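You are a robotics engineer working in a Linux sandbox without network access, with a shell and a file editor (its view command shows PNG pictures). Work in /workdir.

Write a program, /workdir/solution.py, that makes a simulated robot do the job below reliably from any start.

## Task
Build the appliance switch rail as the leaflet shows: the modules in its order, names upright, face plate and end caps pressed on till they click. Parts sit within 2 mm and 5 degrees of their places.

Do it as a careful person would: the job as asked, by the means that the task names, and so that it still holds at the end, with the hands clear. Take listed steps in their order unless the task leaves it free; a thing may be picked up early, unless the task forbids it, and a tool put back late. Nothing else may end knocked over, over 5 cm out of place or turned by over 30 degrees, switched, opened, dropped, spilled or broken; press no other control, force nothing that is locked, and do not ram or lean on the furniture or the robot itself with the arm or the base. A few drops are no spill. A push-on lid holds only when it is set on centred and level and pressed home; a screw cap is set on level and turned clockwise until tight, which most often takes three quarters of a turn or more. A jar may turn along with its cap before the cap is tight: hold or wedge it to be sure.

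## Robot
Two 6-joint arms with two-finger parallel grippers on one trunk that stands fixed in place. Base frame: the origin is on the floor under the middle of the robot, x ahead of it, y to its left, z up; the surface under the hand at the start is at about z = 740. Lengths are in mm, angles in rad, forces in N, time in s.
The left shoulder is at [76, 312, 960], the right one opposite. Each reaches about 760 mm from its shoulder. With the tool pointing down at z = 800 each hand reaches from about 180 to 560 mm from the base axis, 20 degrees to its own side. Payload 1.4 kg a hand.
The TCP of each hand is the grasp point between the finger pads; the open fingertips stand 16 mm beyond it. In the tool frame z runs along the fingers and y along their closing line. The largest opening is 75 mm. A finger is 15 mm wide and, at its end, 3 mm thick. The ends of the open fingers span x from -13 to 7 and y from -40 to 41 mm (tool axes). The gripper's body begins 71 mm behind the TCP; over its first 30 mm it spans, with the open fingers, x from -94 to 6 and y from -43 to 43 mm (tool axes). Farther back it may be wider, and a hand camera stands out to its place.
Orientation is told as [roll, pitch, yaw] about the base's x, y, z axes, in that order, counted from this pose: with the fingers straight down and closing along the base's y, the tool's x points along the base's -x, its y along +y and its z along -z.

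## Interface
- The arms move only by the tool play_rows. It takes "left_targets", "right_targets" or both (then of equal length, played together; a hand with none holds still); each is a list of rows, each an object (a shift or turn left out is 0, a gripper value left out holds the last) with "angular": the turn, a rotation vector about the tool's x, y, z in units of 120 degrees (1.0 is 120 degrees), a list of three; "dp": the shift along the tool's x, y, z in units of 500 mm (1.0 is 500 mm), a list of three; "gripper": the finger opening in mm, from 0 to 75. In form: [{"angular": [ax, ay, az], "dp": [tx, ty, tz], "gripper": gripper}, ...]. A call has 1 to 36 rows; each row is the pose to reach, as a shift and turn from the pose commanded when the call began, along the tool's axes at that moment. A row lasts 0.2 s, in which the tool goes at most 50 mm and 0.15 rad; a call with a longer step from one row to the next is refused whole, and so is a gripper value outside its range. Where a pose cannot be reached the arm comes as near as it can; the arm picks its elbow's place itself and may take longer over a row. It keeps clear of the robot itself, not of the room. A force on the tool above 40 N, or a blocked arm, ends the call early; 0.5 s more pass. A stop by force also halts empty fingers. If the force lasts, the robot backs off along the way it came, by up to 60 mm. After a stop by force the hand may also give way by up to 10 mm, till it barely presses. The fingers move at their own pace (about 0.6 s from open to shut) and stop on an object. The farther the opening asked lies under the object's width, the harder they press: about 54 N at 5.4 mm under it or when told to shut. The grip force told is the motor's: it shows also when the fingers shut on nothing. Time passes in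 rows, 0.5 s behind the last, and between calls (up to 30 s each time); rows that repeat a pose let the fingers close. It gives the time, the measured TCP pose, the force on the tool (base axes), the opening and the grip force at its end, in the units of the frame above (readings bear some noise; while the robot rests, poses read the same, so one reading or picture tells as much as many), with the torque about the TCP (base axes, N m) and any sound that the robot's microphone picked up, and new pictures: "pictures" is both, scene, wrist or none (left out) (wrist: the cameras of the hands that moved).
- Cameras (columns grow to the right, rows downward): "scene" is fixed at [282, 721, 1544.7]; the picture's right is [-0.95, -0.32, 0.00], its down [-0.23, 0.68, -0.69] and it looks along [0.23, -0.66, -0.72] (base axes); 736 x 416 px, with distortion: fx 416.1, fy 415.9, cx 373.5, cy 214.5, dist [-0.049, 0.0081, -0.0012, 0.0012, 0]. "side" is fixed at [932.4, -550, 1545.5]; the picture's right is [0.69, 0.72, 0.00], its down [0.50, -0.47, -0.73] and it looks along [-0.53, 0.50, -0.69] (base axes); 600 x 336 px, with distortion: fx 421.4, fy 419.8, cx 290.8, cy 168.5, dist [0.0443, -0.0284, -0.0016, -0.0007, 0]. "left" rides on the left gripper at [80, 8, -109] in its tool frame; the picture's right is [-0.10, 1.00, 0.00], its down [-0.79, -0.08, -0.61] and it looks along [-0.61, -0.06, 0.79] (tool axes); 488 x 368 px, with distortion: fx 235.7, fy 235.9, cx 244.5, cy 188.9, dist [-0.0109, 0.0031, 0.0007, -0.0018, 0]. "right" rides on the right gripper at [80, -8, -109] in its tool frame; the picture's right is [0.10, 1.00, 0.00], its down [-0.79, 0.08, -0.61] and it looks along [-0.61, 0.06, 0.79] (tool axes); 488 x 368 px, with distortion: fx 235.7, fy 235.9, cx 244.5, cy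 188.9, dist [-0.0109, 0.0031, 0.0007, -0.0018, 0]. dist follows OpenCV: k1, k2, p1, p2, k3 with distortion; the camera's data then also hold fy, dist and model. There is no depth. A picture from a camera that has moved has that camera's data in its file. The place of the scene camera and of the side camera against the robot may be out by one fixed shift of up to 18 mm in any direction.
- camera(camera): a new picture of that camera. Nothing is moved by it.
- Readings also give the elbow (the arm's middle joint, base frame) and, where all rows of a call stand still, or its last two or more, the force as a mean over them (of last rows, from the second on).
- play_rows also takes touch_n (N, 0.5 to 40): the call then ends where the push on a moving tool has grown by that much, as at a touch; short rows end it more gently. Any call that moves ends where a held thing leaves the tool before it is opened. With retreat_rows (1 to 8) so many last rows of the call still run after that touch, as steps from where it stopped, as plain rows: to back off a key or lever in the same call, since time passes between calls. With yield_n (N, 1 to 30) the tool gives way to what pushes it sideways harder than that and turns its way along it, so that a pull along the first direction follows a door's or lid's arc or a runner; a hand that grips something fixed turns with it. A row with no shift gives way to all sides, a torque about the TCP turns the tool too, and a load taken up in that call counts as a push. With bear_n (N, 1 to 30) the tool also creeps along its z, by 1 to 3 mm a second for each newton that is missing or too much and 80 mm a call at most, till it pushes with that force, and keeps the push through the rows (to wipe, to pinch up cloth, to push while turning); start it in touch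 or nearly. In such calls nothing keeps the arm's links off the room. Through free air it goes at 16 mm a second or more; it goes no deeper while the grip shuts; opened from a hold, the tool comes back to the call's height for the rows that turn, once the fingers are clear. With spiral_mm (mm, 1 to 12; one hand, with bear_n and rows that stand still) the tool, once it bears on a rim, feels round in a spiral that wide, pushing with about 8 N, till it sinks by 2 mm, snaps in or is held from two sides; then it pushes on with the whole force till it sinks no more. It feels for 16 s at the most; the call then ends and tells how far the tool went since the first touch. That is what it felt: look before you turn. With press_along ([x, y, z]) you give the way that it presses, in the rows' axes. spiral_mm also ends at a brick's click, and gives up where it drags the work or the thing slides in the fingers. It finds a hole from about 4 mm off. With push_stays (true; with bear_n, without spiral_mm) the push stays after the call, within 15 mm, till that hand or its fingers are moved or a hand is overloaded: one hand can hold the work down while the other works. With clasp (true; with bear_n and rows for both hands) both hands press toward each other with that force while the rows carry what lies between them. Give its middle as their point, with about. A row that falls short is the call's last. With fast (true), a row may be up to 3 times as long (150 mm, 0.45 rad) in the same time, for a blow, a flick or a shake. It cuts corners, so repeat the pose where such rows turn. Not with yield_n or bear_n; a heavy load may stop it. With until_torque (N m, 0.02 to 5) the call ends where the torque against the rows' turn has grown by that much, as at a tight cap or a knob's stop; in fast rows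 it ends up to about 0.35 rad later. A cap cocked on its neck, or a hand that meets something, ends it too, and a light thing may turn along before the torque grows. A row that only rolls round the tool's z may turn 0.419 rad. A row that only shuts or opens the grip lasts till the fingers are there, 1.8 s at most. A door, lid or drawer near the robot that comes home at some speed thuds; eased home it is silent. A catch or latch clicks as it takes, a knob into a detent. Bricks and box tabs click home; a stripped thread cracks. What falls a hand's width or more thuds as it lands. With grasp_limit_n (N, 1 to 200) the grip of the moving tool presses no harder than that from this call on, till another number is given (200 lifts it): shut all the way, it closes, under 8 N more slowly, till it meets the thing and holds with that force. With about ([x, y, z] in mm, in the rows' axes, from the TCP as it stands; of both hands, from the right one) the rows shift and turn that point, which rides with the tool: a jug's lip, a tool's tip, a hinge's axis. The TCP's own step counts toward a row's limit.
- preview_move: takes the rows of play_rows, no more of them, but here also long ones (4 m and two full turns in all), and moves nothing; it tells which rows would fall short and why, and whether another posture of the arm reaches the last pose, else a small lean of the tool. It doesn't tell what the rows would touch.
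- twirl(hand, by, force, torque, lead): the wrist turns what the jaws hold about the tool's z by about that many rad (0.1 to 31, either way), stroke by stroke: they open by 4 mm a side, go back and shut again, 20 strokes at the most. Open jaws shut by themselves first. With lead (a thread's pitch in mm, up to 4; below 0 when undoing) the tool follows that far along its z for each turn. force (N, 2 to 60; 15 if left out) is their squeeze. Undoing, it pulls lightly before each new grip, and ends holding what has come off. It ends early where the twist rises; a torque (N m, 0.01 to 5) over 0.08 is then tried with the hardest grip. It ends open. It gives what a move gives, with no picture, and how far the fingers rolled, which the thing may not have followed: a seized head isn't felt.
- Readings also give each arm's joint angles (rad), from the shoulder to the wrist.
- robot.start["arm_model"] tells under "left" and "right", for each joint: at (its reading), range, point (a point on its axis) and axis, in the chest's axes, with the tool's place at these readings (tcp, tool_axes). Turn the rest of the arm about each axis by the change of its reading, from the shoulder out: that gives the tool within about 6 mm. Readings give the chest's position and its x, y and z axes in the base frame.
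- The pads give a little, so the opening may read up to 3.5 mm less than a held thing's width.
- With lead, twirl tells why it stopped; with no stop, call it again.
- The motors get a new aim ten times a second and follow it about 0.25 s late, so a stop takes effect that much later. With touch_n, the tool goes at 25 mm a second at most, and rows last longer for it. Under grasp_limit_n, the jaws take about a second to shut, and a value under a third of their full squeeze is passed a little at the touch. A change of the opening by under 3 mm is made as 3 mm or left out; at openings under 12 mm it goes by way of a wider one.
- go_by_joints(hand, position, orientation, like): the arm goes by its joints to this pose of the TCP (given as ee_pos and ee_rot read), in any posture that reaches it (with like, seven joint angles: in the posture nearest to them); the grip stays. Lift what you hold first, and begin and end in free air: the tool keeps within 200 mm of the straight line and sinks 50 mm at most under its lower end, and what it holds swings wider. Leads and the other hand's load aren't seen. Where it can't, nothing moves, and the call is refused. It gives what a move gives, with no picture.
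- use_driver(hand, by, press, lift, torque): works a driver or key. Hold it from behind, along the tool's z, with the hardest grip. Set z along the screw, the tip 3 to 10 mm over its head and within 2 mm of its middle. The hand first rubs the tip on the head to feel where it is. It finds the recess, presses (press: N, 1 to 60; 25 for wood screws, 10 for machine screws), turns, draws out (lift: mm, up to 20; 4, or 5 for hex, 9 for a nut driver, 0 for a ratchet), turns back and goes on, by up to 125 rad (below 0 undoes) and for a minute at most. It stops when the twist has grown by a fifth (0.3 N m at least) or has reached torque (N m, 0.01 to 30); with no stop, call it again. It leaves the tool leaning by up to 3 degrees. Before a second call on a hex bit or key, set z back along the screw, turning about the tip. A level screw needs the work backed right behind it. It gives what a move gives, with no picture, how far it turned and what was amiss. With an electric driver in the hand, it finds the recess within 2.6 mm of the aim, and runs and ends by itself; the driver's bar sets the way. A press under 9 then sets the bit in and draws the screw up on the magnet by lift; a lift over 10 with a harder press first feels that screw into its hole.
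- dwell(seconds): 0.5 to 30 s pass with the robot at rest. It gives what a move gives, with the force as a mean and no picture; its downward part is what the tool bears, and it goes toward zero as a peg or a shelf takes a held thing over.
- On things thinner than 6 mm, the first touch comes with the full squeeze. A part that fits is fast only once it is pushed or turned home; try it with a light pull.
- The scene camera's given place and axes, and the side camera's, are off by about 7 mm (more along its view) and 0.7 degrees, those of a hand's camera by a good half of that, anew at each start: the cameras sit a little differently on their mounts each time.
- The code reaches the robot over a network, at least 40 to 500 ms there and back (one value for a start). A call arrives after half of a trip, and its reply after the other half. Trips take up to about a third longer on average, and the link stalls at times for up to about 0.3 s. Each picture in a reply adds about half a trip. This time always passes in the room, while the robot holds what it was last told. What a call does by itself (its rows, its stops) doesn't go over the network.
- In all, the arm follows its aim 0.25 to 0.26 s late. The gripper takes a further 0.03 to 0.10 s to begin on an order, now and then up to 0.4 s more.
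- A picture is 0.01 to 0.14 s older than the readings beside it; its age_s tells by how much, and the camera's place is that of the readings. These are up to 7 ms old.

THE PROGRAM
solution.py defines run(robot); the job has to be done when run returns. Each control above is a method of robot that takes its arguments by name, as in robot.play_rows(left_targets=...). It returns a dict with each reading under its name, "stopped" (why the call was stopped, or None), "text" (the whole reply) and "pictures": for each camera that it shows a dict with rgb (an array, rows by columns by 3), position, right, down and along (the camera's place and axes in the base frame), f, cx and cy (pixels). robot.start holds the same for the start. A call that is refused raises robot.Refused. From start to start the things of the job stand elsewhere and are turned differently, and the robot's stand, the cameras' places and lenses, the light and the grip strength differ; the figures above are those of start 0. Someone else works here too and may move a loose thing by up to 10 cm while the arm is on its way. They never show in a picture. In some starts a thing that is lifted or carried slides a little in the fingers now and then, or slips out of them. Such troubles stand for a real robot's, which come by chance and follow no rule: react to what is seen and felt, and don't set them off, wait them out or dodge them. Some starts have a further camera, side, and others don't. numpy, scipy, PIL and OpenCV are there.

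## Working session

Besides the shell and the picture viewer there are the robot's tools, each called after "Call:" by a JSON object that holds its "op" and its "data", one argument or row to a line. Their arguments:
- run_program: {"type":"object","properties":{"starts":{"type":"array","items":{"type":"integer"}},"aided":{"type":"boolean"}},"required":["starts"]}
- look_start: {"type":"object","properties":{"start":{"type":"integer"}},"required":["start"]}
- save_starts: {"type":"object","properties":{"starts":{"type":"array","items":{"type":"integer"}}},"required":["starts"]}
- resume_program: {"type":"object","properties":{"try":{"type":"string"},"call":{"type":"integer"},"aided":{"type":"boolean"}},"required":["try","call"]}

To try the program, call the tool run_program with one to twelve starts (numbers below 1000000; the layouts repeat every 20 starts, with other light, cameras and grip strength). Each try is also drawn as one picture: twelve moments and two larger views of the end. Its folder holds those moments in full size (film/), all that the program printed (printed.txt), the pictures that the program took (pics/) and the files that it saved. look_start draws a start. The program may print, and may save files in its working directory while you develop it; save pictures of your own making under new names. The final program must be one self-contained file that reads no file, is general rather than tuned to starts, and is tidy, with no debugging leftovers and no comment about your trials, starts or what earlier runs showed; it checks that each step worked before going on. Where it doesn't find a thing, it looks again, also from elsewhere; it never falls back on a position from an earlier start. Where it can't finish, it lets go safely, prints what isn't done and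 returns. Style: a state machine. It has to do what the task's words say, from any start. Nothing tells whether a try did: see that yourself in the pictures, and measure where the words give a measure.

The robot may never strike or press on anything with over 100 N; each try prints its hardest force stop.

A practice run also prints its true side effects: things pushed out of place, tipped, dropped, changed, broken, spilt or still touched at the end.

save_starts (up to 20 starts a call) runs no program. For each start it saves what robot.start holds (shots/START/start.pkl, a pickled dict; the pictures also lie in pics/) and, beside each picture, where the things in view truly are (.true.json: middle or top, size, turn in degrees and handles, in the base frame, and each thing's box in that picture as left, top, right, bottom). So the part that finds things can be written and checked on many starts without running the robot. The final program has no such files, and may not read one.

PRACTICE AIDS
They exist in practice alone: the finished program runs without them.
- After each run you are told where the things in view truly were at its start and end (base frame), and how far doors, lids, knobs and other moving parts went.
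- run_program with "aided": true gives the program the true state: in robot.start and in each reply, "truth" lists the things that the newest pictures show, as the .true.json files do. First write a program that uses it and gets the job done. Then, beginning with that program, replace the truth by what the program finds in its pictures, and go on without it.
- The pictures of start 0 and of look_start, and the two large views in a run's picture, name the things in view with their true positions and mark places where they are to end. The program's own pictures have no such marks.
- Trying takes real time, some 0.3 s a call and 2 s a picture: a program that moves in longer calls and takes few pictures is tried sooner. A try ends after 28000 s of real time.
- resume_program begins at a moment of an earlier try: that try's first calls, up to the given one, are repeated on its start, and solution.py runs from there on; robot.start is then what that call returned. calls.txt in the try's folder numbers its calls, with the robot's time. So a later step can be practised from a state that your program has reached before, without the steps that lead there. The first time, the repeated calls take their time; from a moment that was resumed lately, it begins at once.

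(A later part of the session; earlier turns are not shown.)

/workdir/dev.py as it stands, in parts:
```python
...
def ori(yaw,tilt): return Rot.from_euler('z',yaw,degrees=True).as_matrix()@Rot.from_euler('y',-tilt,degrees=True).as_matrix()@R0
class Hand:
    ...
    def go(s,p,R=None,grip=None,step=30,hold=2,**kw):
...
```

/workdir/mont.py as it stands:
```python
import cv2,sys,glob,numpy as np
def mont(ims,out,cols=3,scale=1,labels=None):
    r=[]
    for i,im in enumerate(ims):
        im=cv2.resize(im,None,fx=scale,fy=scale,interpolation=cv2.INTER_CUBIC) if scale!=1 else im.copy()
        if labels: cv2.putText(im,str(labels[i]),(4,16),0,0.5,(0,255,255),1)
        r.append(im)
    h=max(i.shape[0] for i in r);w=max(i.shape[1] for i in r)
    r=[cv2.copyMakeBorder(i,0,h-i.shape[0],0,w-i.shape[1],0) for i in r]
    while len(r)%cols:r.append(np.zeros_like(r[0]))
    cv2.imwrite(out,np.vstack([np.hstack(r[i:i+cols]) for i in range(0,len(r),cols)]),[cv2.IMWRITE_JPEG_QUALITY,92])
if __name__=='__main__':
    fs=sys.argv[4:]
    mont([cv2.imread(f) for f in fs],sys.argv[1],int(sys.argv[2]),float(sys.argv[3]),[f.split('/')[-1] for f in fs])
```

```bash
cd /workdir; python3 - <<'E'
import cv2,glob,numpy as np
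from mont import mont
fs=sorted(f for f in glob.glob('runs/003*/pics/*.png') if '000_' not in f)
def crop(i,x,y,w=150,h=120):
    im=cv2.rotate(cv2.imread(fs[i]),cv2.ROTATE_180)[y:y+h,x:x+w]
    return (255*(im/255.)**0.65).astype(np.uint8)
mont([crop(17,0,240),crop(17,120,245),crop(7,200,245),crop(20,170,245),crop(13,130,220),crop(22,338,235),crop(11,60,220),crop(22,220,230),crop(10,0,245)],'v/m.jpg',3,3.6)
E
```

```text
(no output)
```

View /workdir/v/m.jpg

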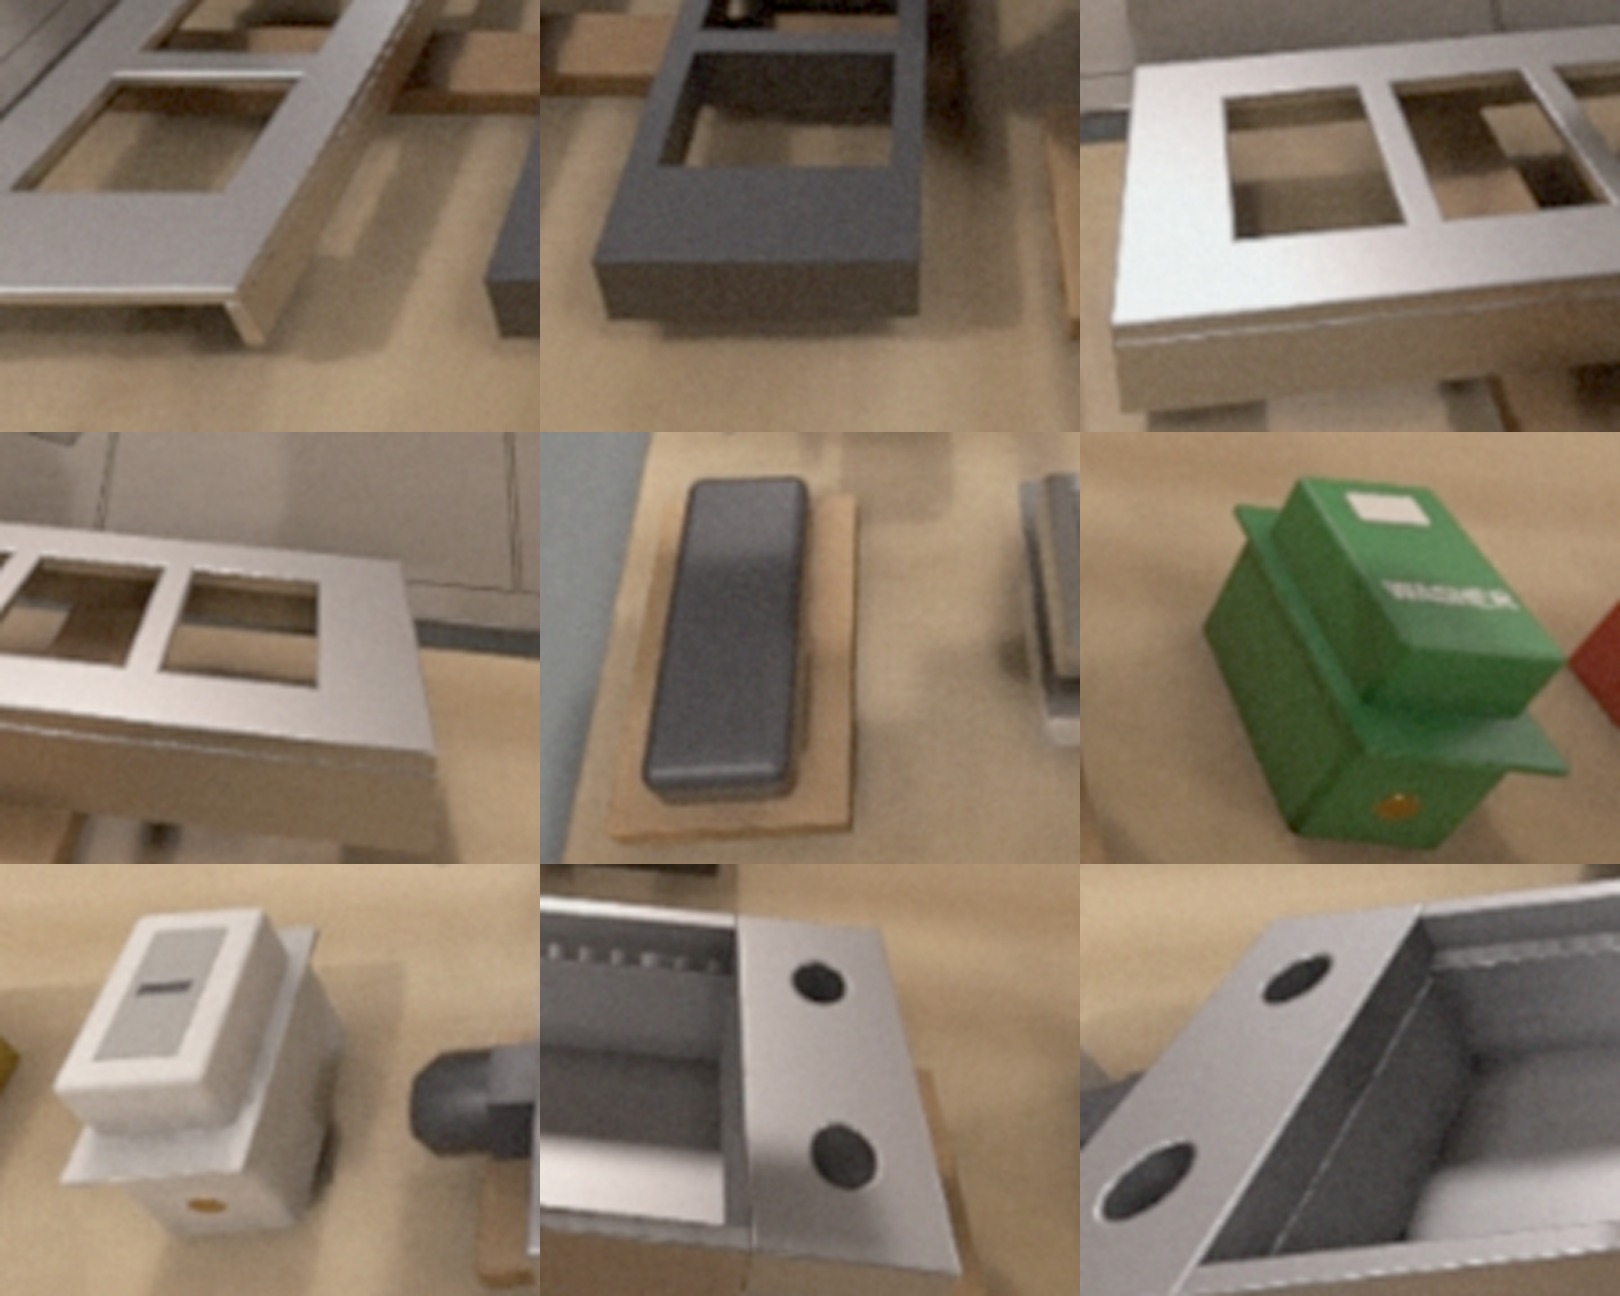

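```bash
cd /workdir; cat > trk.py <<'E'
import numpy as np, cv2
from scipy.spatial.transform import Rotation as Rot
from scipy.ndimage import map_coordinates
def T_(R=np.eye(3),p=(0,0,0)):
    T=np.eye(4);T[:3,:3]=R;T[:3,3]=p;return T
def inv(T): return T_(T[:3,:3].T,-T[:3,:3].T@T[:3,3])
def app(T,P): return P@T[:3,:3].T+T[:3,3]
def tw(x): return T_(Rot.from_rotvec(x[3:]).as_matrix(),x[:3])
def lg(T): return np.r_[T[:3,3],Rot.from_matrix(T[:3,:3]).as_rotvec()]
def flat(x,y,z,yaw=0): return T_(Rot.from_euler('z',yaw).as_matrix(),(x,y,z))
E3=np.eye(3)
class Shape:
    def __init__(s,counts=None):
        s.boxes=[];s.P=[];s.D=[];s.N=[];s.counts=counts;s.mine=[];s.tag=[]
    def seg(s,a,b,n1,n2,tag='',sp=2.):
        a=np.array(a,float);b=np.array(b,float);L=np.linalg.norm(b-a)
        n=s.counts[len(s.mine)] if s.counts else max(1,int((L-2)/sp));s.mine.append(n)
        m=min(1.5,L/3)/L
        for t in m+(1-2*m)*(np.arange(n)+.5)/n:
            s.P.append(a+(b-a)*t);s.D.append((b-a)/L);s.N.append([n1,n2]);s.tag.append(tag)
    def rect(s,c,hx,hy,up=1,inner=False,tag='',sides='xy',sp=2.):
        c=np.array(c,float)
        for g in(1,-1):
            k=-g if inner else g
            if 'x' in sides:s.seg(c+(g*hx,-hy,0),c+(g*hx,hy,0),up*E3[2],k*E3[0],tag+'x',sp)
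            if 'y' in sides:s.seg(c+(-hx,g*hy,0),c+(hx,g*hy,0),up*E3[2],k*E3[1],tag+'y',sp)
    def posts(s,hx,hy,z0,z1,tag=''):
        for g in(1,-1):
            for h in(1,-1):s.seg((g*hx,h*hy,z0),(g*hx,h*hy,z1),g*E3[0],h*E3[1],tag)
    def box(s,x0,x1,y0,y1,z0,z1): s.boxes.append([[min(x0,x1),min(y0,y1),z0],[max(x0,x1),max(y0,y1),z1]])
    def block(s,hx,hy,z0,z1,tag='',bottom=True,posts=True):
        s.box(-hx,hx,-hy,hy,z0,z1);s.rect((0,0,z1),hx,hy,tag=tag+'t')
        if bottom:s.rect((0,0,z0),hx,hy,-1,tag=tag+'b')
        if posts:s.posts(hx,hy,z0,z1,tag+'p')
    def ladder(s,hx,hy,z0,z1,wx,wy,pitch):
        ys=(np.arange(8)-3.5)*pitch
        for g in(1,-1):s.box(g*wx,g*hx,-hy,hy,z0,z1)
        for a,b in zip(np.r_[-hy,ys+wy],np.r_[ys-wy,hy]):s.box(-wx,wx,a,b,z0,z1)
        s.rect((0,0,z1),hx,hy,tag='t')
        for y in ys:s.rect((0,y,z1),wx,wy,inner=True,tag='w')
    def circle(s,c,r,tag=''):
        for a in np.arange(12)*np.pi/6:
            s.P.append(np.array(c)+r*np.array([np.cos(a),np.sin(a),0]));s.D.append([-np.sin(a),np.cos(a),0]);s.N.append([E3[2],E3[2]]);s.tag.append(tag)
    def done(s):
        s.boxes,s.P,s.D,s.N,s.tag=map(np.array,(s.boxes,s.P,s.D,s.N,s.tag));return s
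DIM=dict(pitch=28.,gwx=17.5,gwy=11.5,ghx=23.5,pwx=16.,pwy=11.,phx=27.,thx=27.,thy=150.,tix=24.5,tiy=126.,holex=14.,holey=138.,holer=4.,
 bx=17.,by=11.,fz=28.,ft=1.5,hx=15.,hy=10.,fx=21.,fy=13.,mh=44.,chx=27.,chy=12.,ct=25.,cb=11.,gh=16.,ph=14.,ghy=125.,phy=125.)
def shapes(d,old=None):
    d=type('D',(),d);S={k:Shape(old[k].mine if old else None) for k in('board','trough','grid','plate','module','cap')}
    s=S['board'];s.rect((0,0,0),125,430,tag='t',sp=6.);s.box(-125,125,-430,430,-12,-.5)
    s=S['trough']
    for g in(1,-1):
        s.box(g*d.tix,g*d.thx,-d.thy,d.thy,0,34);s.box(-d.thx,d.thx,g*d.tiy,g*d.thy,0,34)
        for h in(1,-1):s.circle((h*d.holex,g*d.holey,34),d.holer,'h')
    s.box(-d.thx,d.thx,-d.thy,d.thy,0,2);s.box(-7,7,150,171,10,24)
    s.rect((0,0,34),d.thx,d.thy,tag='t');s.rect((0,0,34),d.tix,d.tiy,inner=True,tag='i');s.posts(d.thx,d.thy,8,34,'p')
    s=S['grid'];s.ladder(d.ghx,d.ghy,0,d.gh,d.gwx,d.gwy,d.pitch);s.rect((0,0,0),d.ghx,d.ghy,-1,tag='b');s.posts(d.ghx,d.ghy,0,d.gh,'p')
    s=S['plate'];s.ladder(d.phx,d.phy,d.ph-2,d.ph,d.pwx,d.pwy,d.pitch);s.rect((0,0,0),d.phx,d.phy,-1,tag='b',sides='x');s.posts(d.phx,d.phy,0,d.ph,'p')
    for g in(1,-1):s.box(g*(d.phx-2),g*d.phx,-d.phy,d.phy,0,d.ph)
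    s=S['module'];s.block(d.bx,d.by,0,d.fz,'B');s.block(d.fx,d.fy,d.fz,d.fz+d.ft,'F',False,False);s.block(d.hx,d.hy,d.fz+d.ft,d.mh,'H',False)
    s=S['cap'];s.block(d.chx,d.chy,d.cb,d.ct,'')
    return {k:v.done() for k,v in S.items()}
class View:
    def __init__(s,pic):
        s.rgb=pic['rgb'];s.h,s.w=s.rgb.shape[:2]
        s.K=np.array([[pic['f'],0,pic['cx']],[0,pic.get('fy',pic['f']),pic['cy']],[0,0,1]]);s.dist=np.array(pic.get('dist',np.zeros(5)),float)
        R=Rot.from_matrix(np.array([pic['right'],pic['down'],pic['along']]).T).as_matrix()
        s.T=T_(R,pic['position']);s.T0=s.T.copy()
        s.img=cv2.GaussianBlur(np.sqrt(s.rgb.astype(np.float32)+6)*12,(0,0),0.6)
        s.mask=np.zeros((s.h,s.w),np.uint8)
    def px(s,Q):
        z=np.maximum(Q[...,2],1e-3);x=np.clip(Q[...,0]/z,-2,2);y=np.clip(Q[...,1]/z,-2,2);k1,k2,p1,p2,_=s.dist;r=x*x+y*y;k=1+k1*r+k2*r*r
        return np.stack([s.K[0,0]*(x*k+2*p1*x*y+p2*(r+2*x*x))+s.K[0,2]+OFF,s.K[1,1]*(y*k+p1*(r+2*y*y)+2*p2*x*y)+s.K[1,2]+OFF],-1)
    def ray(s,uv):
        x=cv2.undistortPoints(np.array(uv,float).reshape(-1,1,2)-OFF,s.K,s.dist)[:,0];return np.c_[x,np.ones(len(x))]
    def sample(s,uv):
        uv=uv.astype(np.float32);return cv2.remap(s.img,uv[...,0],uv[...,1],cv2.INTER_LINEAR,borderMode=cv2.BORDER_REPLICATE)
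OFF=-0.5
class Body:
    def __init__(s,name,shape,T):s.name=name;s.shape=shape;s.T=T
def visible(v,b,bodies):
    sh=b.shape;o=(inv(b.T)@v.T)[:3,3];Q=app(inv(v.T)@b.T,sh.P);uv=v.px(Q)
    d=o-sh.P;d/=np.linalg.norm(d,axis=1)[:,None]
    face=np.einsum('nkj,nj->nk',sh.N,d)
    ok=(Q[:,2]>30)&(uv[:,0]>3)&(uv[:,0]<v.w-4)&(uv[:,1]>3)&(uv[:,1]<v.h-4)&(face.max(1)>0.08)
    i=np.flatnonzero(ok);i=i[v.mask[uv[i,1].astype(int),uv[i,0].astype(int)]==0]
    for c in bodies:
        if not len(i):break
        M=inv(c.T)@b.T;P=app(M,sh.P[i]);oo=app(M,o);D=oo-P;D[np.abs(D)<1e-9]=1e-9
        B=c.shape.boxes;e=0.3 if c is b else -0.5
        t0=(B[None,:,0]+e-P[:,None])/D[:,None];t1=(B[None,:,1]-e-P[:,None])/D[:,None]
        lo=np.minimum(t0,t1).max(2);hi=np.maximum(t0,t1).min(2)
        i=i[~((lo<hi)&(lo>(0 if c is b else 0.005))&(lo<1)).any(1)]
    return i
def geom(v,b,i):
    M=inv(v.T)@b.T;Q=app(M,b.shape.P[i]);uv=v.px(Q);t=v.px(Q+0.2*b.shape.D[i]@M[:3,:3].T)-uv
    L=np.linalg.norm(t,axis=1);t/=np.maximum(L,1e-9)[:,None]
    return Q,uv,np.c_[-t[:,1],t[:,0]],L*5
def profile(v,uv,n,L):
    s=np.arange(-L-.5,L+.6,.5);t=np.c_[n[:,1],-n[:,0]]
    I=sum(v.sample(uv[:,None]+s[None,:,None]*n[:,None]+k*t[:,None]) for k in(-1.,0,1.))/3
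    g=np.linalg.norm(I[:,2:]-I[:,:-2],axis=2)
    return s[1:-1],g
def measure(v,uv,n,L,sig):
    s,g=profile(v,uv,n,L)
    pk=(g[:,1:-1]>=g[:,:-2])&(g[:,1:-1]>g[:,2:])
    sc=pk*(g[:,1:-1]/(g[:,1:-1]+12))*np.exp(-s[1:-1]**2/(2*sig**2))
    k=sc.argmax(1)+1;r=np.arange(len(k));a,b,c=g[r,k-1],g[r,k],g[r,k+1]
    off=s[k]+0.5*np.clip(0.5*(a-c)/np.minimum(a-2*b+c,-1e-6),-1,1)
    w=np.clip((b-3)/10,0,1)*(sc.max(1)>0)
    return off,w
def jac(v,Q,n):
    f=v.K[0,0];z=Q[:,2]
    return f*np.c_[n[:,0]/z,n[:,1]/z,-(n[:,0]*Q[:,0]+n[:,1]*Q[:,1])/z**2]
def coarse(v,bodies,R=26):
    vis=[(b,visible(v,b,bodies)) for b in bodies];G=[geom(v,b,i) for b,i in vis if len(i)]
    Q=np.vstack([g[0] for g in G]);n=np.vstack([g[2] for g in G]);w=np.concatenate([np.minimum(g[3],2) for g in G])
    im=cv2.GaussianBlur(v.img,(0,0),1.0);gx=cv2.Sobel(im,-1,1,0)/8;gy=cv2.Sobel(im,-1,0,1)/8
    maps=[]
    for a in np.arange(8)*np.pi/8:
        al=np.linalg.norm(gx*np.cos(a)+gy*np.sin(a),axis=2);ac=np.linalg.norm(-gx*np.sin(a)+gy*np.cos(a),axis=2)
        m=np.maximum(al-1.2*ac,0);m=m/(m+4);m[v.mask>0]=0.1;m=cv2.GaussianBlur(m,(0,0),1.);maps.append(m)
    maps=np.array(maps);k=np.round(np.arctan2(n[:,1],n[:,0])/(np.pi/8)).astype(int)%8
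    st=max(1,len(Q)//400);Q=Q[::st];k=k[::st];w=w[::st]
    g=np.arange(-R,R+1,2)/v.K[0,0];c=np.array(np.meshgrid(g,g,np.radians(np.arange(-5,5.1,1)))).reshape(3,-1).T
    Rs=Rot.from_rotvec(c).as_matrix().astype(np.float32);uv=v.px(np.einsum('cij,nj->cni',Rs,Q.astype(np.float32))).round().astype(int)
    sc=maps[k[None],np.clip(uv[...,1],0,v.h-1),np.clip(uv[...,0],0,v.w-1)]@w
    v.T=v.T@T_(Rs[sc.argmax()].T.astype(float));return sc.max()/w.sum()
def fit(v,bodies,sched=((8,4),(6,3),(4,2),(4,1.5),(3,1.2),(3,1.2)),sc=(10,10,10,.1,.1,.1)):
    Tp=v.T.copy();out=None
    for L,sig in sched:
        out=[]
        for b in bodies:
            i=visible(v,b,bodies)
            if not len(i):continue
            Q,uv,n,ln=geom(v,b,i);off,w=measure(v,uv,n,L,sig)
            out.append((b,i,uv+off[:,None]*n,n,w*np.minimum(ln/1.5,1)))
        for it in range(3):
            H=np.diag(1/np.array(sc)**2);g=-H@lg(inv(Tp)@v.T)
            for b,i,m,n,w in out:
                Q=app(inv(v.T)@b.T,b.shape.P[i]);r=((m-v.px(Q))*n).sum(1);a=jac(v,Q,n);J=-np.c_[a,np.cross(Q,a)]
                ww=w/(1+(r/(sig*.5))**2);H=H+J.T@(J*ww[:,None]);g=g+J.T@(ww*r)
            v.T=v.T@tw(np.linalg.solve(H,g))
    return out
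def draw(v,bodies,sc=2,out=None):
    im=cv2.resize(cv2.cvtColor((255*(v.rgb/255.)**.75).astype(np.uint8),cv2.COLOR_RGB2BGR),None,fx=sc,fy=sc,interpolation=cv2.INTER_CUBIC)
    for b in bodies:
        i=visible(v,b,bodies)
        if not len(i):continue
        for u in geom(v,b,i)[1]:cv2.circle(im,tuple(np.round(((u+.5)*sc-.5)*16).astype(int)),12,(0,255,0),-1,cv2.LINE_AA,4)
    return cv2.rotate(im,cv2.ROTATE_180)
def truth_world(S):
    W=[Body('board',S['board'],flat(568,45,752)),Body('trough',S['trough'],flat(484,45,752)),Body('grid',S['grid'],flat(571,45,760)),Body('plate',S['plate'],flat(656,45,760))]
    for n,x,y in[('red',493,-225),('w1',493,250),('blue',568,415),('w2',493,380),('yellow',493,315),('w3',568,-325),('green',493,-160),('w4',493,-290)]:W.append(Body(n,S['module'],flat(x,y,752)))
    for y in(445,-355):W.append(Body('cap%d'%y,S['cap'],flat(493,y,754)))
    return W
def crude_mask(side):
    p=np.array([[185,223],[172,95],[308,80],[305,205],[315,212],[432,92],[375,0],[105,0],[48,92],[90,150]]) if side=='left' else np.array([[188,200],[191,65],[322,80],[306,208],[318,208],[458,62],[400,0],[130,0],[68,72]])
    m=np.zeros((368,488),np.uint8);cv2.fillPoly(m,[p],1);return cv2.dilate(m[::-1,::-1].copy(),np.ones((9,9)))
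E
cat > g1.py <<'E'
import pickle,time
from trk import *
from mont import mont
np.set_printoptions(precision=2,suppress=True,linewidth=200)
S=shapes(DIM);W=truth_world(S)
log=pickle.load(open('runs/003_start1/log.pkl','rb'))
ims=[];V=[]
for k,(side,p,R,r,c) in enumerate(log):
    if k in(0,1,2,3,4,5,6,18,19):continue
    v=View(c['pictures'][side]);v.mask=crude_mask(side);t=time.time()
    s=coarse(v,W);t1=time.time();fit(v,W);fit(v,W)
    D=v.T@inv(v.T0)
    print(k,side,round(s,2),'dpos',v.T[:3,3]-v.T0[:3,3],'drot',np.degrees(lg(D)[3:]),'tcp',app(D,p)-p,round(t1-t,2),round(time.time()-t1,2))
    ims.append(draw(v,W,1.5));V.append(v)
pickle.dump(V,open('v/V3.pkl','wb'))
mont(ims[:8],'v/m.jpg',2);mont(ims[8:],'v/m2.jpg',2)
E
python3 g1.py
```

```text
7 left 0.6 dpos [5.24 6.65 0.55] drot [0.48 6.59 1.45] tcp [  1.12  10.23 -14.31] 0.64 0.11
8 left 0.41 dpos [8.15 9.92 0.84] drot [0.86 6.23 1.65] tcp [  3.35  14.15 -12.66] 0.39 0.18
9 left 0.4 dpos [ 2.49  7.82 -0.64] drot [3.21 3.5  3.77] tcp [ 1.02 18.18 -9.01] 0.35 0.22
10 left 0.41 dpos [ 2.23 -9.37  7.11] drot [5.26 5.3  6.42] tcp [-2.49  9.03 -4.22] 0.53 0.26
11 left 0.41 dpos [10.97  6.23  4.79] drot [1.03 6.18 1.92] tcp [ 3.12 11.28 -7.22] 0.4 0.29
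12 left 0.39 dpos [11.44  0.3   7.76] drot [-0.31  6.16  2.17] tcp [ 1.04  3.26 -2.17] 0.4 0.31
13 left 0.38 dpos [-0.57 -5.3   2.89] drot [-1.96  1.66  2.07] tcp [-3.05 -5.07  0.36] 0.62 0.24
14 left 0.37 dpos [ 4.83 -4.7  -6.47] drot [-1.1   5.62  2.62] tcp [-1.24 -7.06 -3.95] 0.76 0.21
15 left 0.43 dpos [ 5.59 -1.5  -2.94] drot [0.59 5.57 2.28] tcp [-1.49 -0.83 -2.77] 0.57 0.18
16 left 0.48 dpos [7.95 4.92 0.04] drot [2.08 5.26 2.26] tcp [ 0.92  8.52 -1.88] 0.45 0.21
17 left 0.41 dpos [ 0.08  3.34 -0.59] drot [1.93 6.39 1.94] tcp [-3.98  5.41 -3.35] 0.41 0.41
20 right 0.58 dpos [-3.51  8.28 -1.36] drot [ 0.54 -2.1  -0.24] tcp [-2.86  7.87  3.7 ] 0.6 0.13
21 right 0.53 dpos [-1.32  5.31 -5.92] drot [ 0.76 -2.45 -0.09] tcp [ 0.22  5.59 -0.3 ] 0.43 0.22
22 right 0.48 dpos [-3.74  5.78 -8.88] drot [ 0.68 -2.64 -0.15] tcp [-0.48  6.31 -3.46] 0.46 0.31
23 right 0.41 dpos [-4.99  5.28 -9.4 ] drot [ 0.09 -2.76 -0.05] tcp [-0.76  5.32 -4.55] 0.44 0.34
```

View /workdir/v/m.jpg

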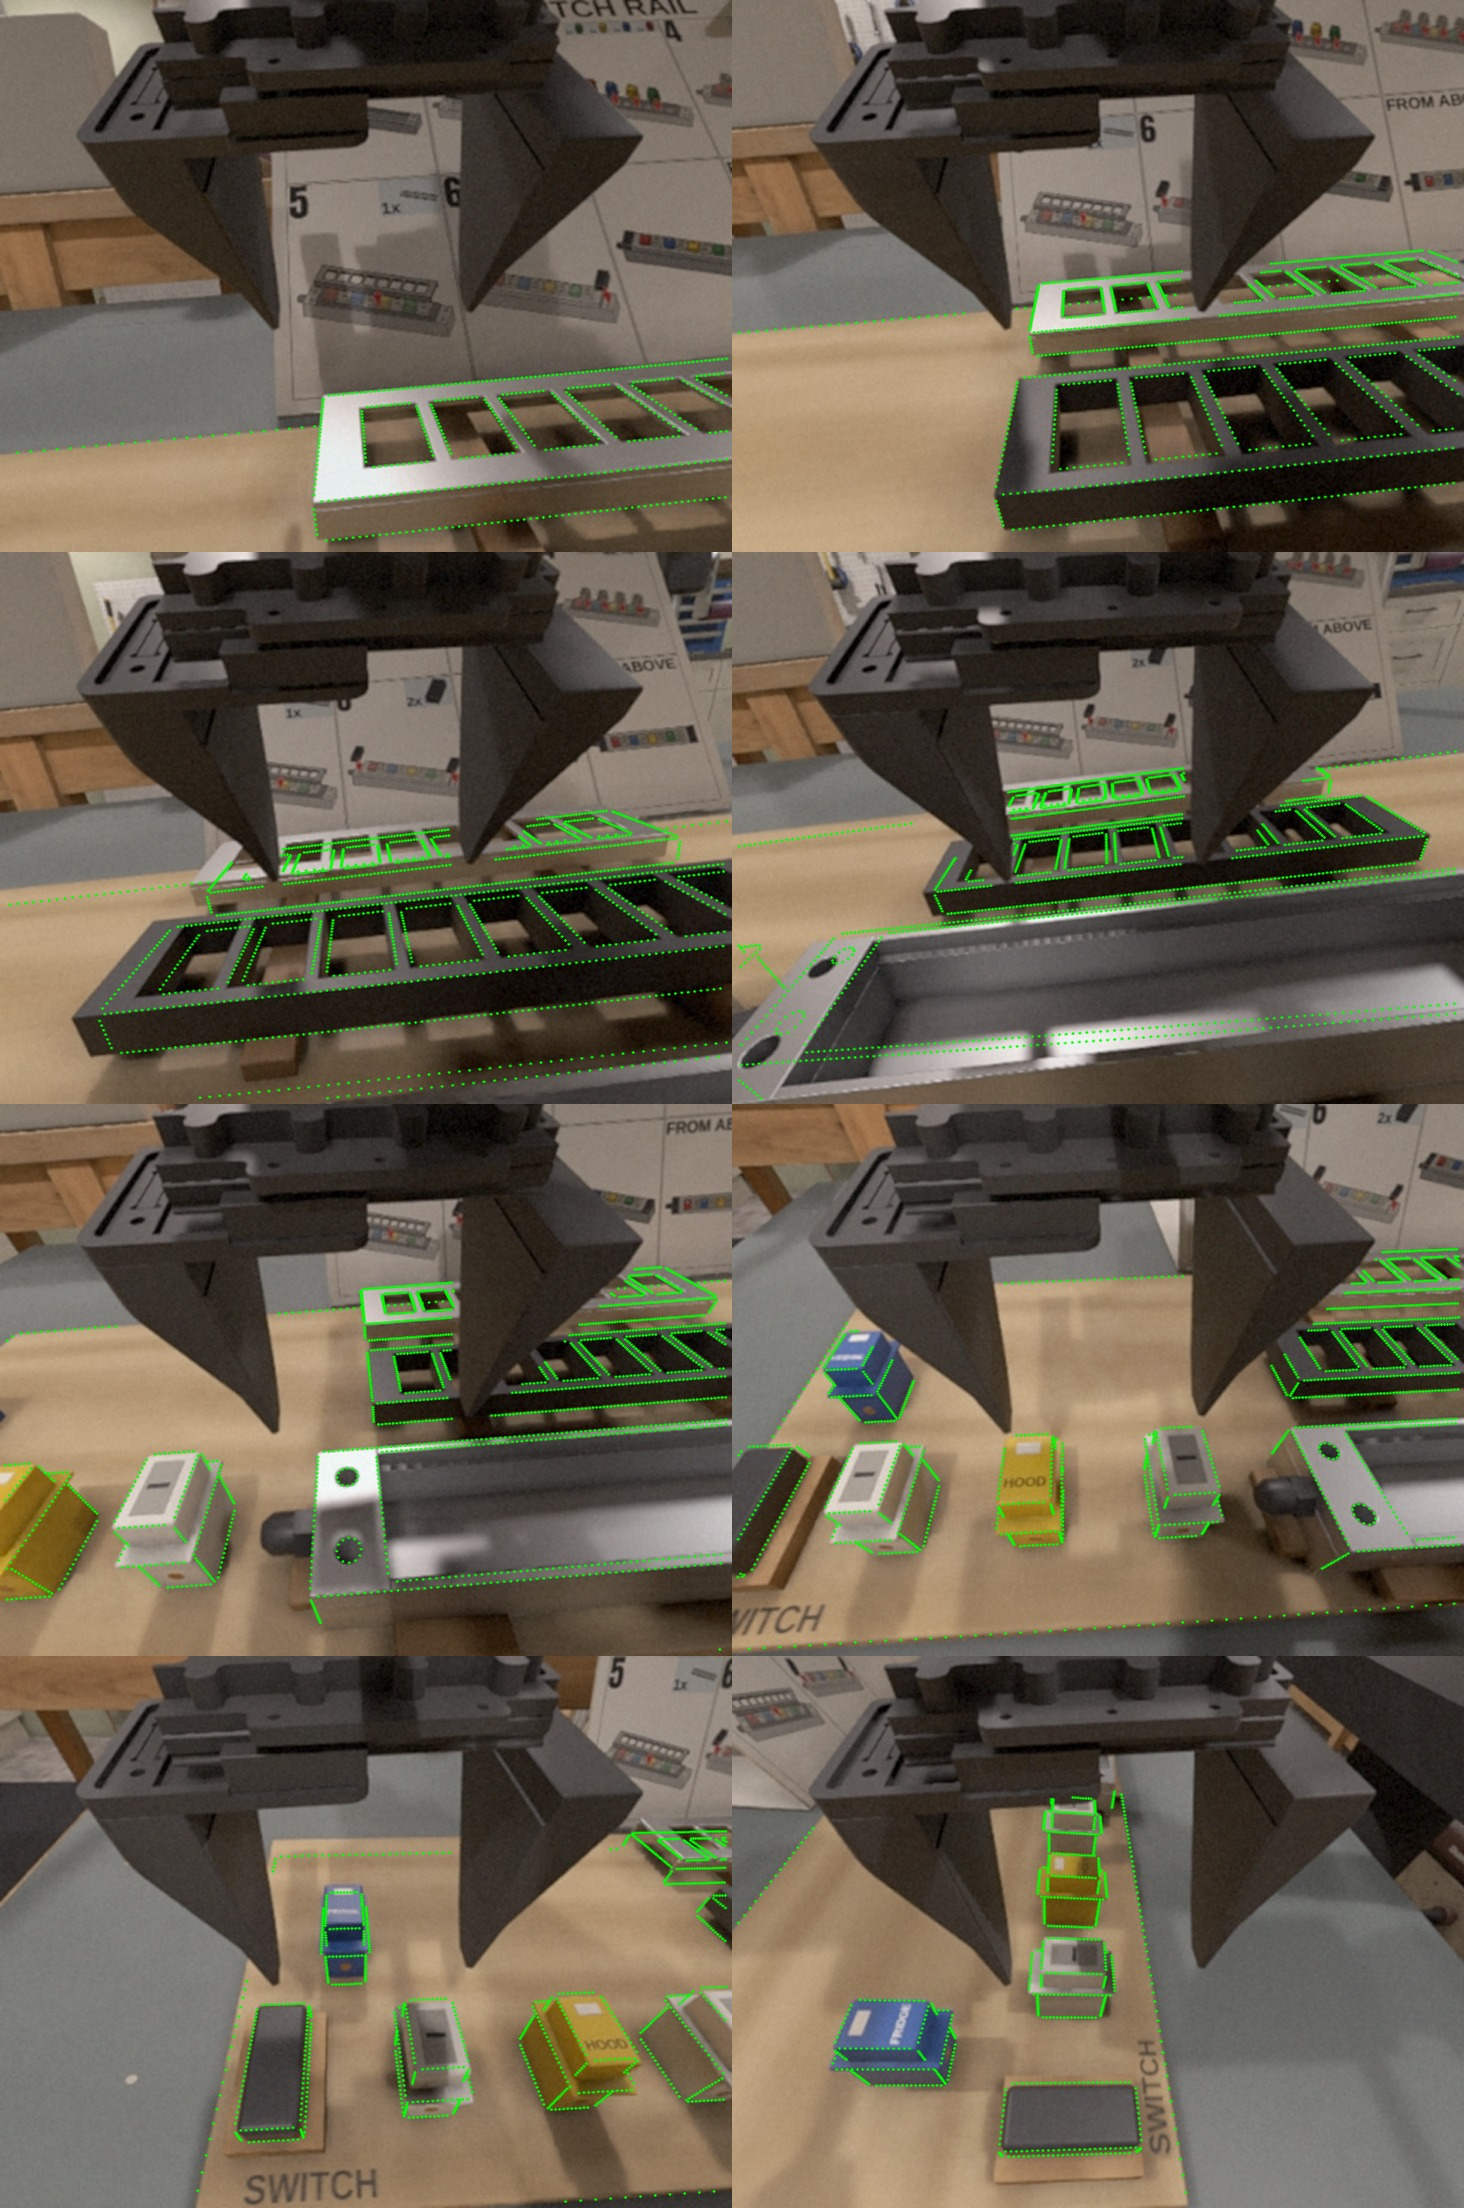

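```bash
cd /workdir; cat dev.py > solution.py; cat >> solution.py <<'E'
import pickle
def run(robot):
    log=[]
    L=Hand(robot,'left');Rr=Hand(robot,'right')
    def look(h,p,R,tag='',**k):
        r=h.go(p,R,pictures='wrist',hold=3,**k)
        if r is not None: log.append((h.side,h.p,h.R,r,tag))
    Rr.go((300,-300,980),ori(0,0));L.go((300,300,980),ori(0,0))
    for h,s in((L,1),(Rr,-1)):
        def P(x,y,z):return (x,45+s*y,z) if s>0 else (x,-y+45 if y>200 else -y,z)
        look(h,(470,s*200,1000),ori(0,10),'s')
        look(h,(450,s*120,960),ori(0,5),'s')
        look(h,(520,s*260,940),ori(0,10),'s')
        look(h,P(510,270,830),ori(0,10))
        look(h,P(530,370,825),ori(0,15))
        look(h,P(490,360,830),ori(-90*s,0))
        look(h,P(490,230,830),ori(-90*s,0))
        look(h,P(490,60,830),ori(-90*s,15))
        look(h,P(560,80,830),ori(-90*s,35))
        look(h,P(520,90,835),ori(0,20))
        look(h,P(600,70,835),ori(0,38))
        look(h,P(665,90,830),ori(0,48))
        h.go((560,s*300,860),ori(0,20))
        h.go((400,s*300,900),ori(0,0))
        for g in(75,60,45,30,15,0):
            look(h,(300,s*300,830),ori(0,-10),'g',grip=g)
        h.go((300,s*300,980),ori(0,0),grip=75)
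    pickle.dump(log,open('log.pkl','wb'))
E
```

```text
(no output)
```

Call:
{"op": "run_program", "data": {
  "starts": [2,6]
}}

```text
start 2: the program ran to its end; ended at 104 s after 44 calls; force stops 0; side effects: none; picture: runs/005_start2/film.png
truly, at the start (base frame, mm): module grid middle [571.0, 45.0, 768.0], turned -90.0 degrees; red hob module middle [493.0, -225.0, 774.0], turned -90.0 degrees; white fuse module middle [493.0, 250.0, 774.0], turned -90.0 degrees; blue fridge module middle [568.0, 415.0, 774.0], turned -90.0 degrees; white fuse module middle [493.0, 380.0, 774.0], turned -90.0 degrees; yellow hood module middle [493.0, 315.0, 774.0], turned -90.0 degrees; white fuse module middle [568.0, -325.0, 774.0], turned -90.0 degrees; green washer module middle [493.0, -160.0, 774.0], turned -90.0 degrees; white fuse module middle [493.0, -290.0, 774.0], turned -90.0 degrees; face plate middle [656.0, 45.0, 767.0], turned -90.0 degrees; end cap middle [493.0, 445.0, 766.0], turned -90.0 degrees; end cap middle [493.0, -355.0, 766.0], turned -90.0 degrees; aluminium trough middle [484.0, 56.0, 769.0], turned -90.0 degrees; switch kit board middle [568.0, 45.0, 751.0], turned -90.0 degrees
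truly, at the end (base frame, mm): module grid middle [571.0, 45.0, 768.0], turned -90.0 degrees; red hob module middle [493.0, -225.0, 774.0], turned -90.0 degrees; white fuse module middle [493.0, 250.0, 774.0], turned -90.0 degrees; blue fridge module middle [568.0, 415.0, 774.0], turned -90.0 degrees; white fuse module middle [493.0, 380.0, 774.0], turned -90.0 degrees; yellow hood module middle [493.0, 315.0, 774.0], turned -90.0 degrees; white fuse module middle [568.0, -325.0, 774.0], turned -90.0 degrees; green washer module middle [493.0, -160.0, 774.0], turned -90.0 degrees; white fuse module middle [493.0, -290.0, 774.0], turned -90.0 degrees; face plate middle [656.0, 45.0, 767.0], turned -90.0 degrees; end cap middle [493.0, 445.0, 766.0], turned -90.0 degrees; end cap middle [493.0, -355.0, 766.0], turned -90.0 degrees; aluminium trough middle [484.0, 56.0, 769.0], turned -90.0 degrees; switch kit board middle [568.0, 45.0, 751.0], turned -90.0 degrees
truly, parts that move: pilot drill battery release button slides from 0 (shut) to 4 (open) mm: -0 at the start, -0 to -0 on the way, -0 at the end; laser bracket slides from 0 (shut) to 160 (open) mm: -0 at the start, -0 to -0 on the way, -0 at the end; laser pole crank turns from 0 (shut) to 2880 (open) degrees: -0 at the start, -0 to -0 on the way, -0 at the end

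start 6: the program ran to its end; ended at 96 s after 44 calls; force stops 0; side effects: none; picture: runs/005_start6/film.png
truly, at the start (base frame, mm): module grid middle [571.0, 45.0, 768.0], turned -90.0 degrees; red hob module middle [493.0, -225.0, 774.0], turned -90.0 degrees; white fuse module middle [493.0, 250.0, 774.0], turned -90.0 degrees; blue fridge module middle [568.0, 415.0, 774.0], turned -90.0 degrees; white fuse module middle [493.0, 380.0, 774.0], turned -90.0 degrees; yellow hood module middle [493.0, 315.0, 774.0], turned -90.0 degrees; white fuse module middle [568.0, -325.0, 774.0], turned -90.0 degrees; green washer module middle [493.0, -160.0, 774.0], turned -90.0 degrees; white fuse module middle [493.0, -290.0, 774.0], turned -90.0 degrees; face plate middle [656.0, 45.0, 767.0], turned -90.0 degrees; end cap middle [493.0, 445.0, 766.0], turned -90.0 degrees; end cap middle [493.0, -355.0, 766.0], turned -90.0 degrees; aluminium trough middle [484.0, 56.0, 769.0], turned -90.0 degrees; switch kit board middle [568.0, 45.0, 751.0], turned -90.0 degrees
truly, at the end (base frame, mm): module grid middle [571.0, 45.0, 768.0], turned -90.0 degrees; red hob module middle [493.0, -225.0, 774.0], turned -90.0 degrees; white fuse module middle [493.0, 250.0, 774.0], turned -90.0 degrees; blue fridge module middle [568.0, 415.0, 774.0], turned -90.0 degrees; white fuse module middle [493.0, 380.0, 774.0], turned -90.0 degrees; yellow hood module middle [493.0, 315.0, 774.0], turned -90.0 degrees; white fuse module middle [568.0, -325.0, 774.0], turned -90.0 degrees; green washer module middle [493.0, -160.0, 774.0], turned -90.0 degrees; white fuse module middle [493.0, -290.0, 774.0], turned -90.0 degrees; face plate middle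 [656.0, 45.0, 767.0], turned -90.0 degrees; end cap middle [493.0, 445.0, 766.0], turned -90.0 degrees; end cap middle [493.0, -355.0, 766.0], turned -90.0 degrees; aluminium trough middle [484.0, 56.0, 769.0], turned -90.0 degrees; switch kit board middle [568.0, 45.0, 751.0], turned -90.0 degrees
truly, parts that move: pilot drill battery release button slides from 0 (shut) to 4 (open) mm: -0 at the start, -0 to -0 on the way, -0 at the end; laser bracket slides from 0 (shut) to 160 (open) mm: -0 at the start, -0 to -0 on the way, -0 at the end; laser pole crank turns from 0 (shut) to 2880 (open) degrees: -0 at the start, -0 to -0 on the way, -0 at the end
```

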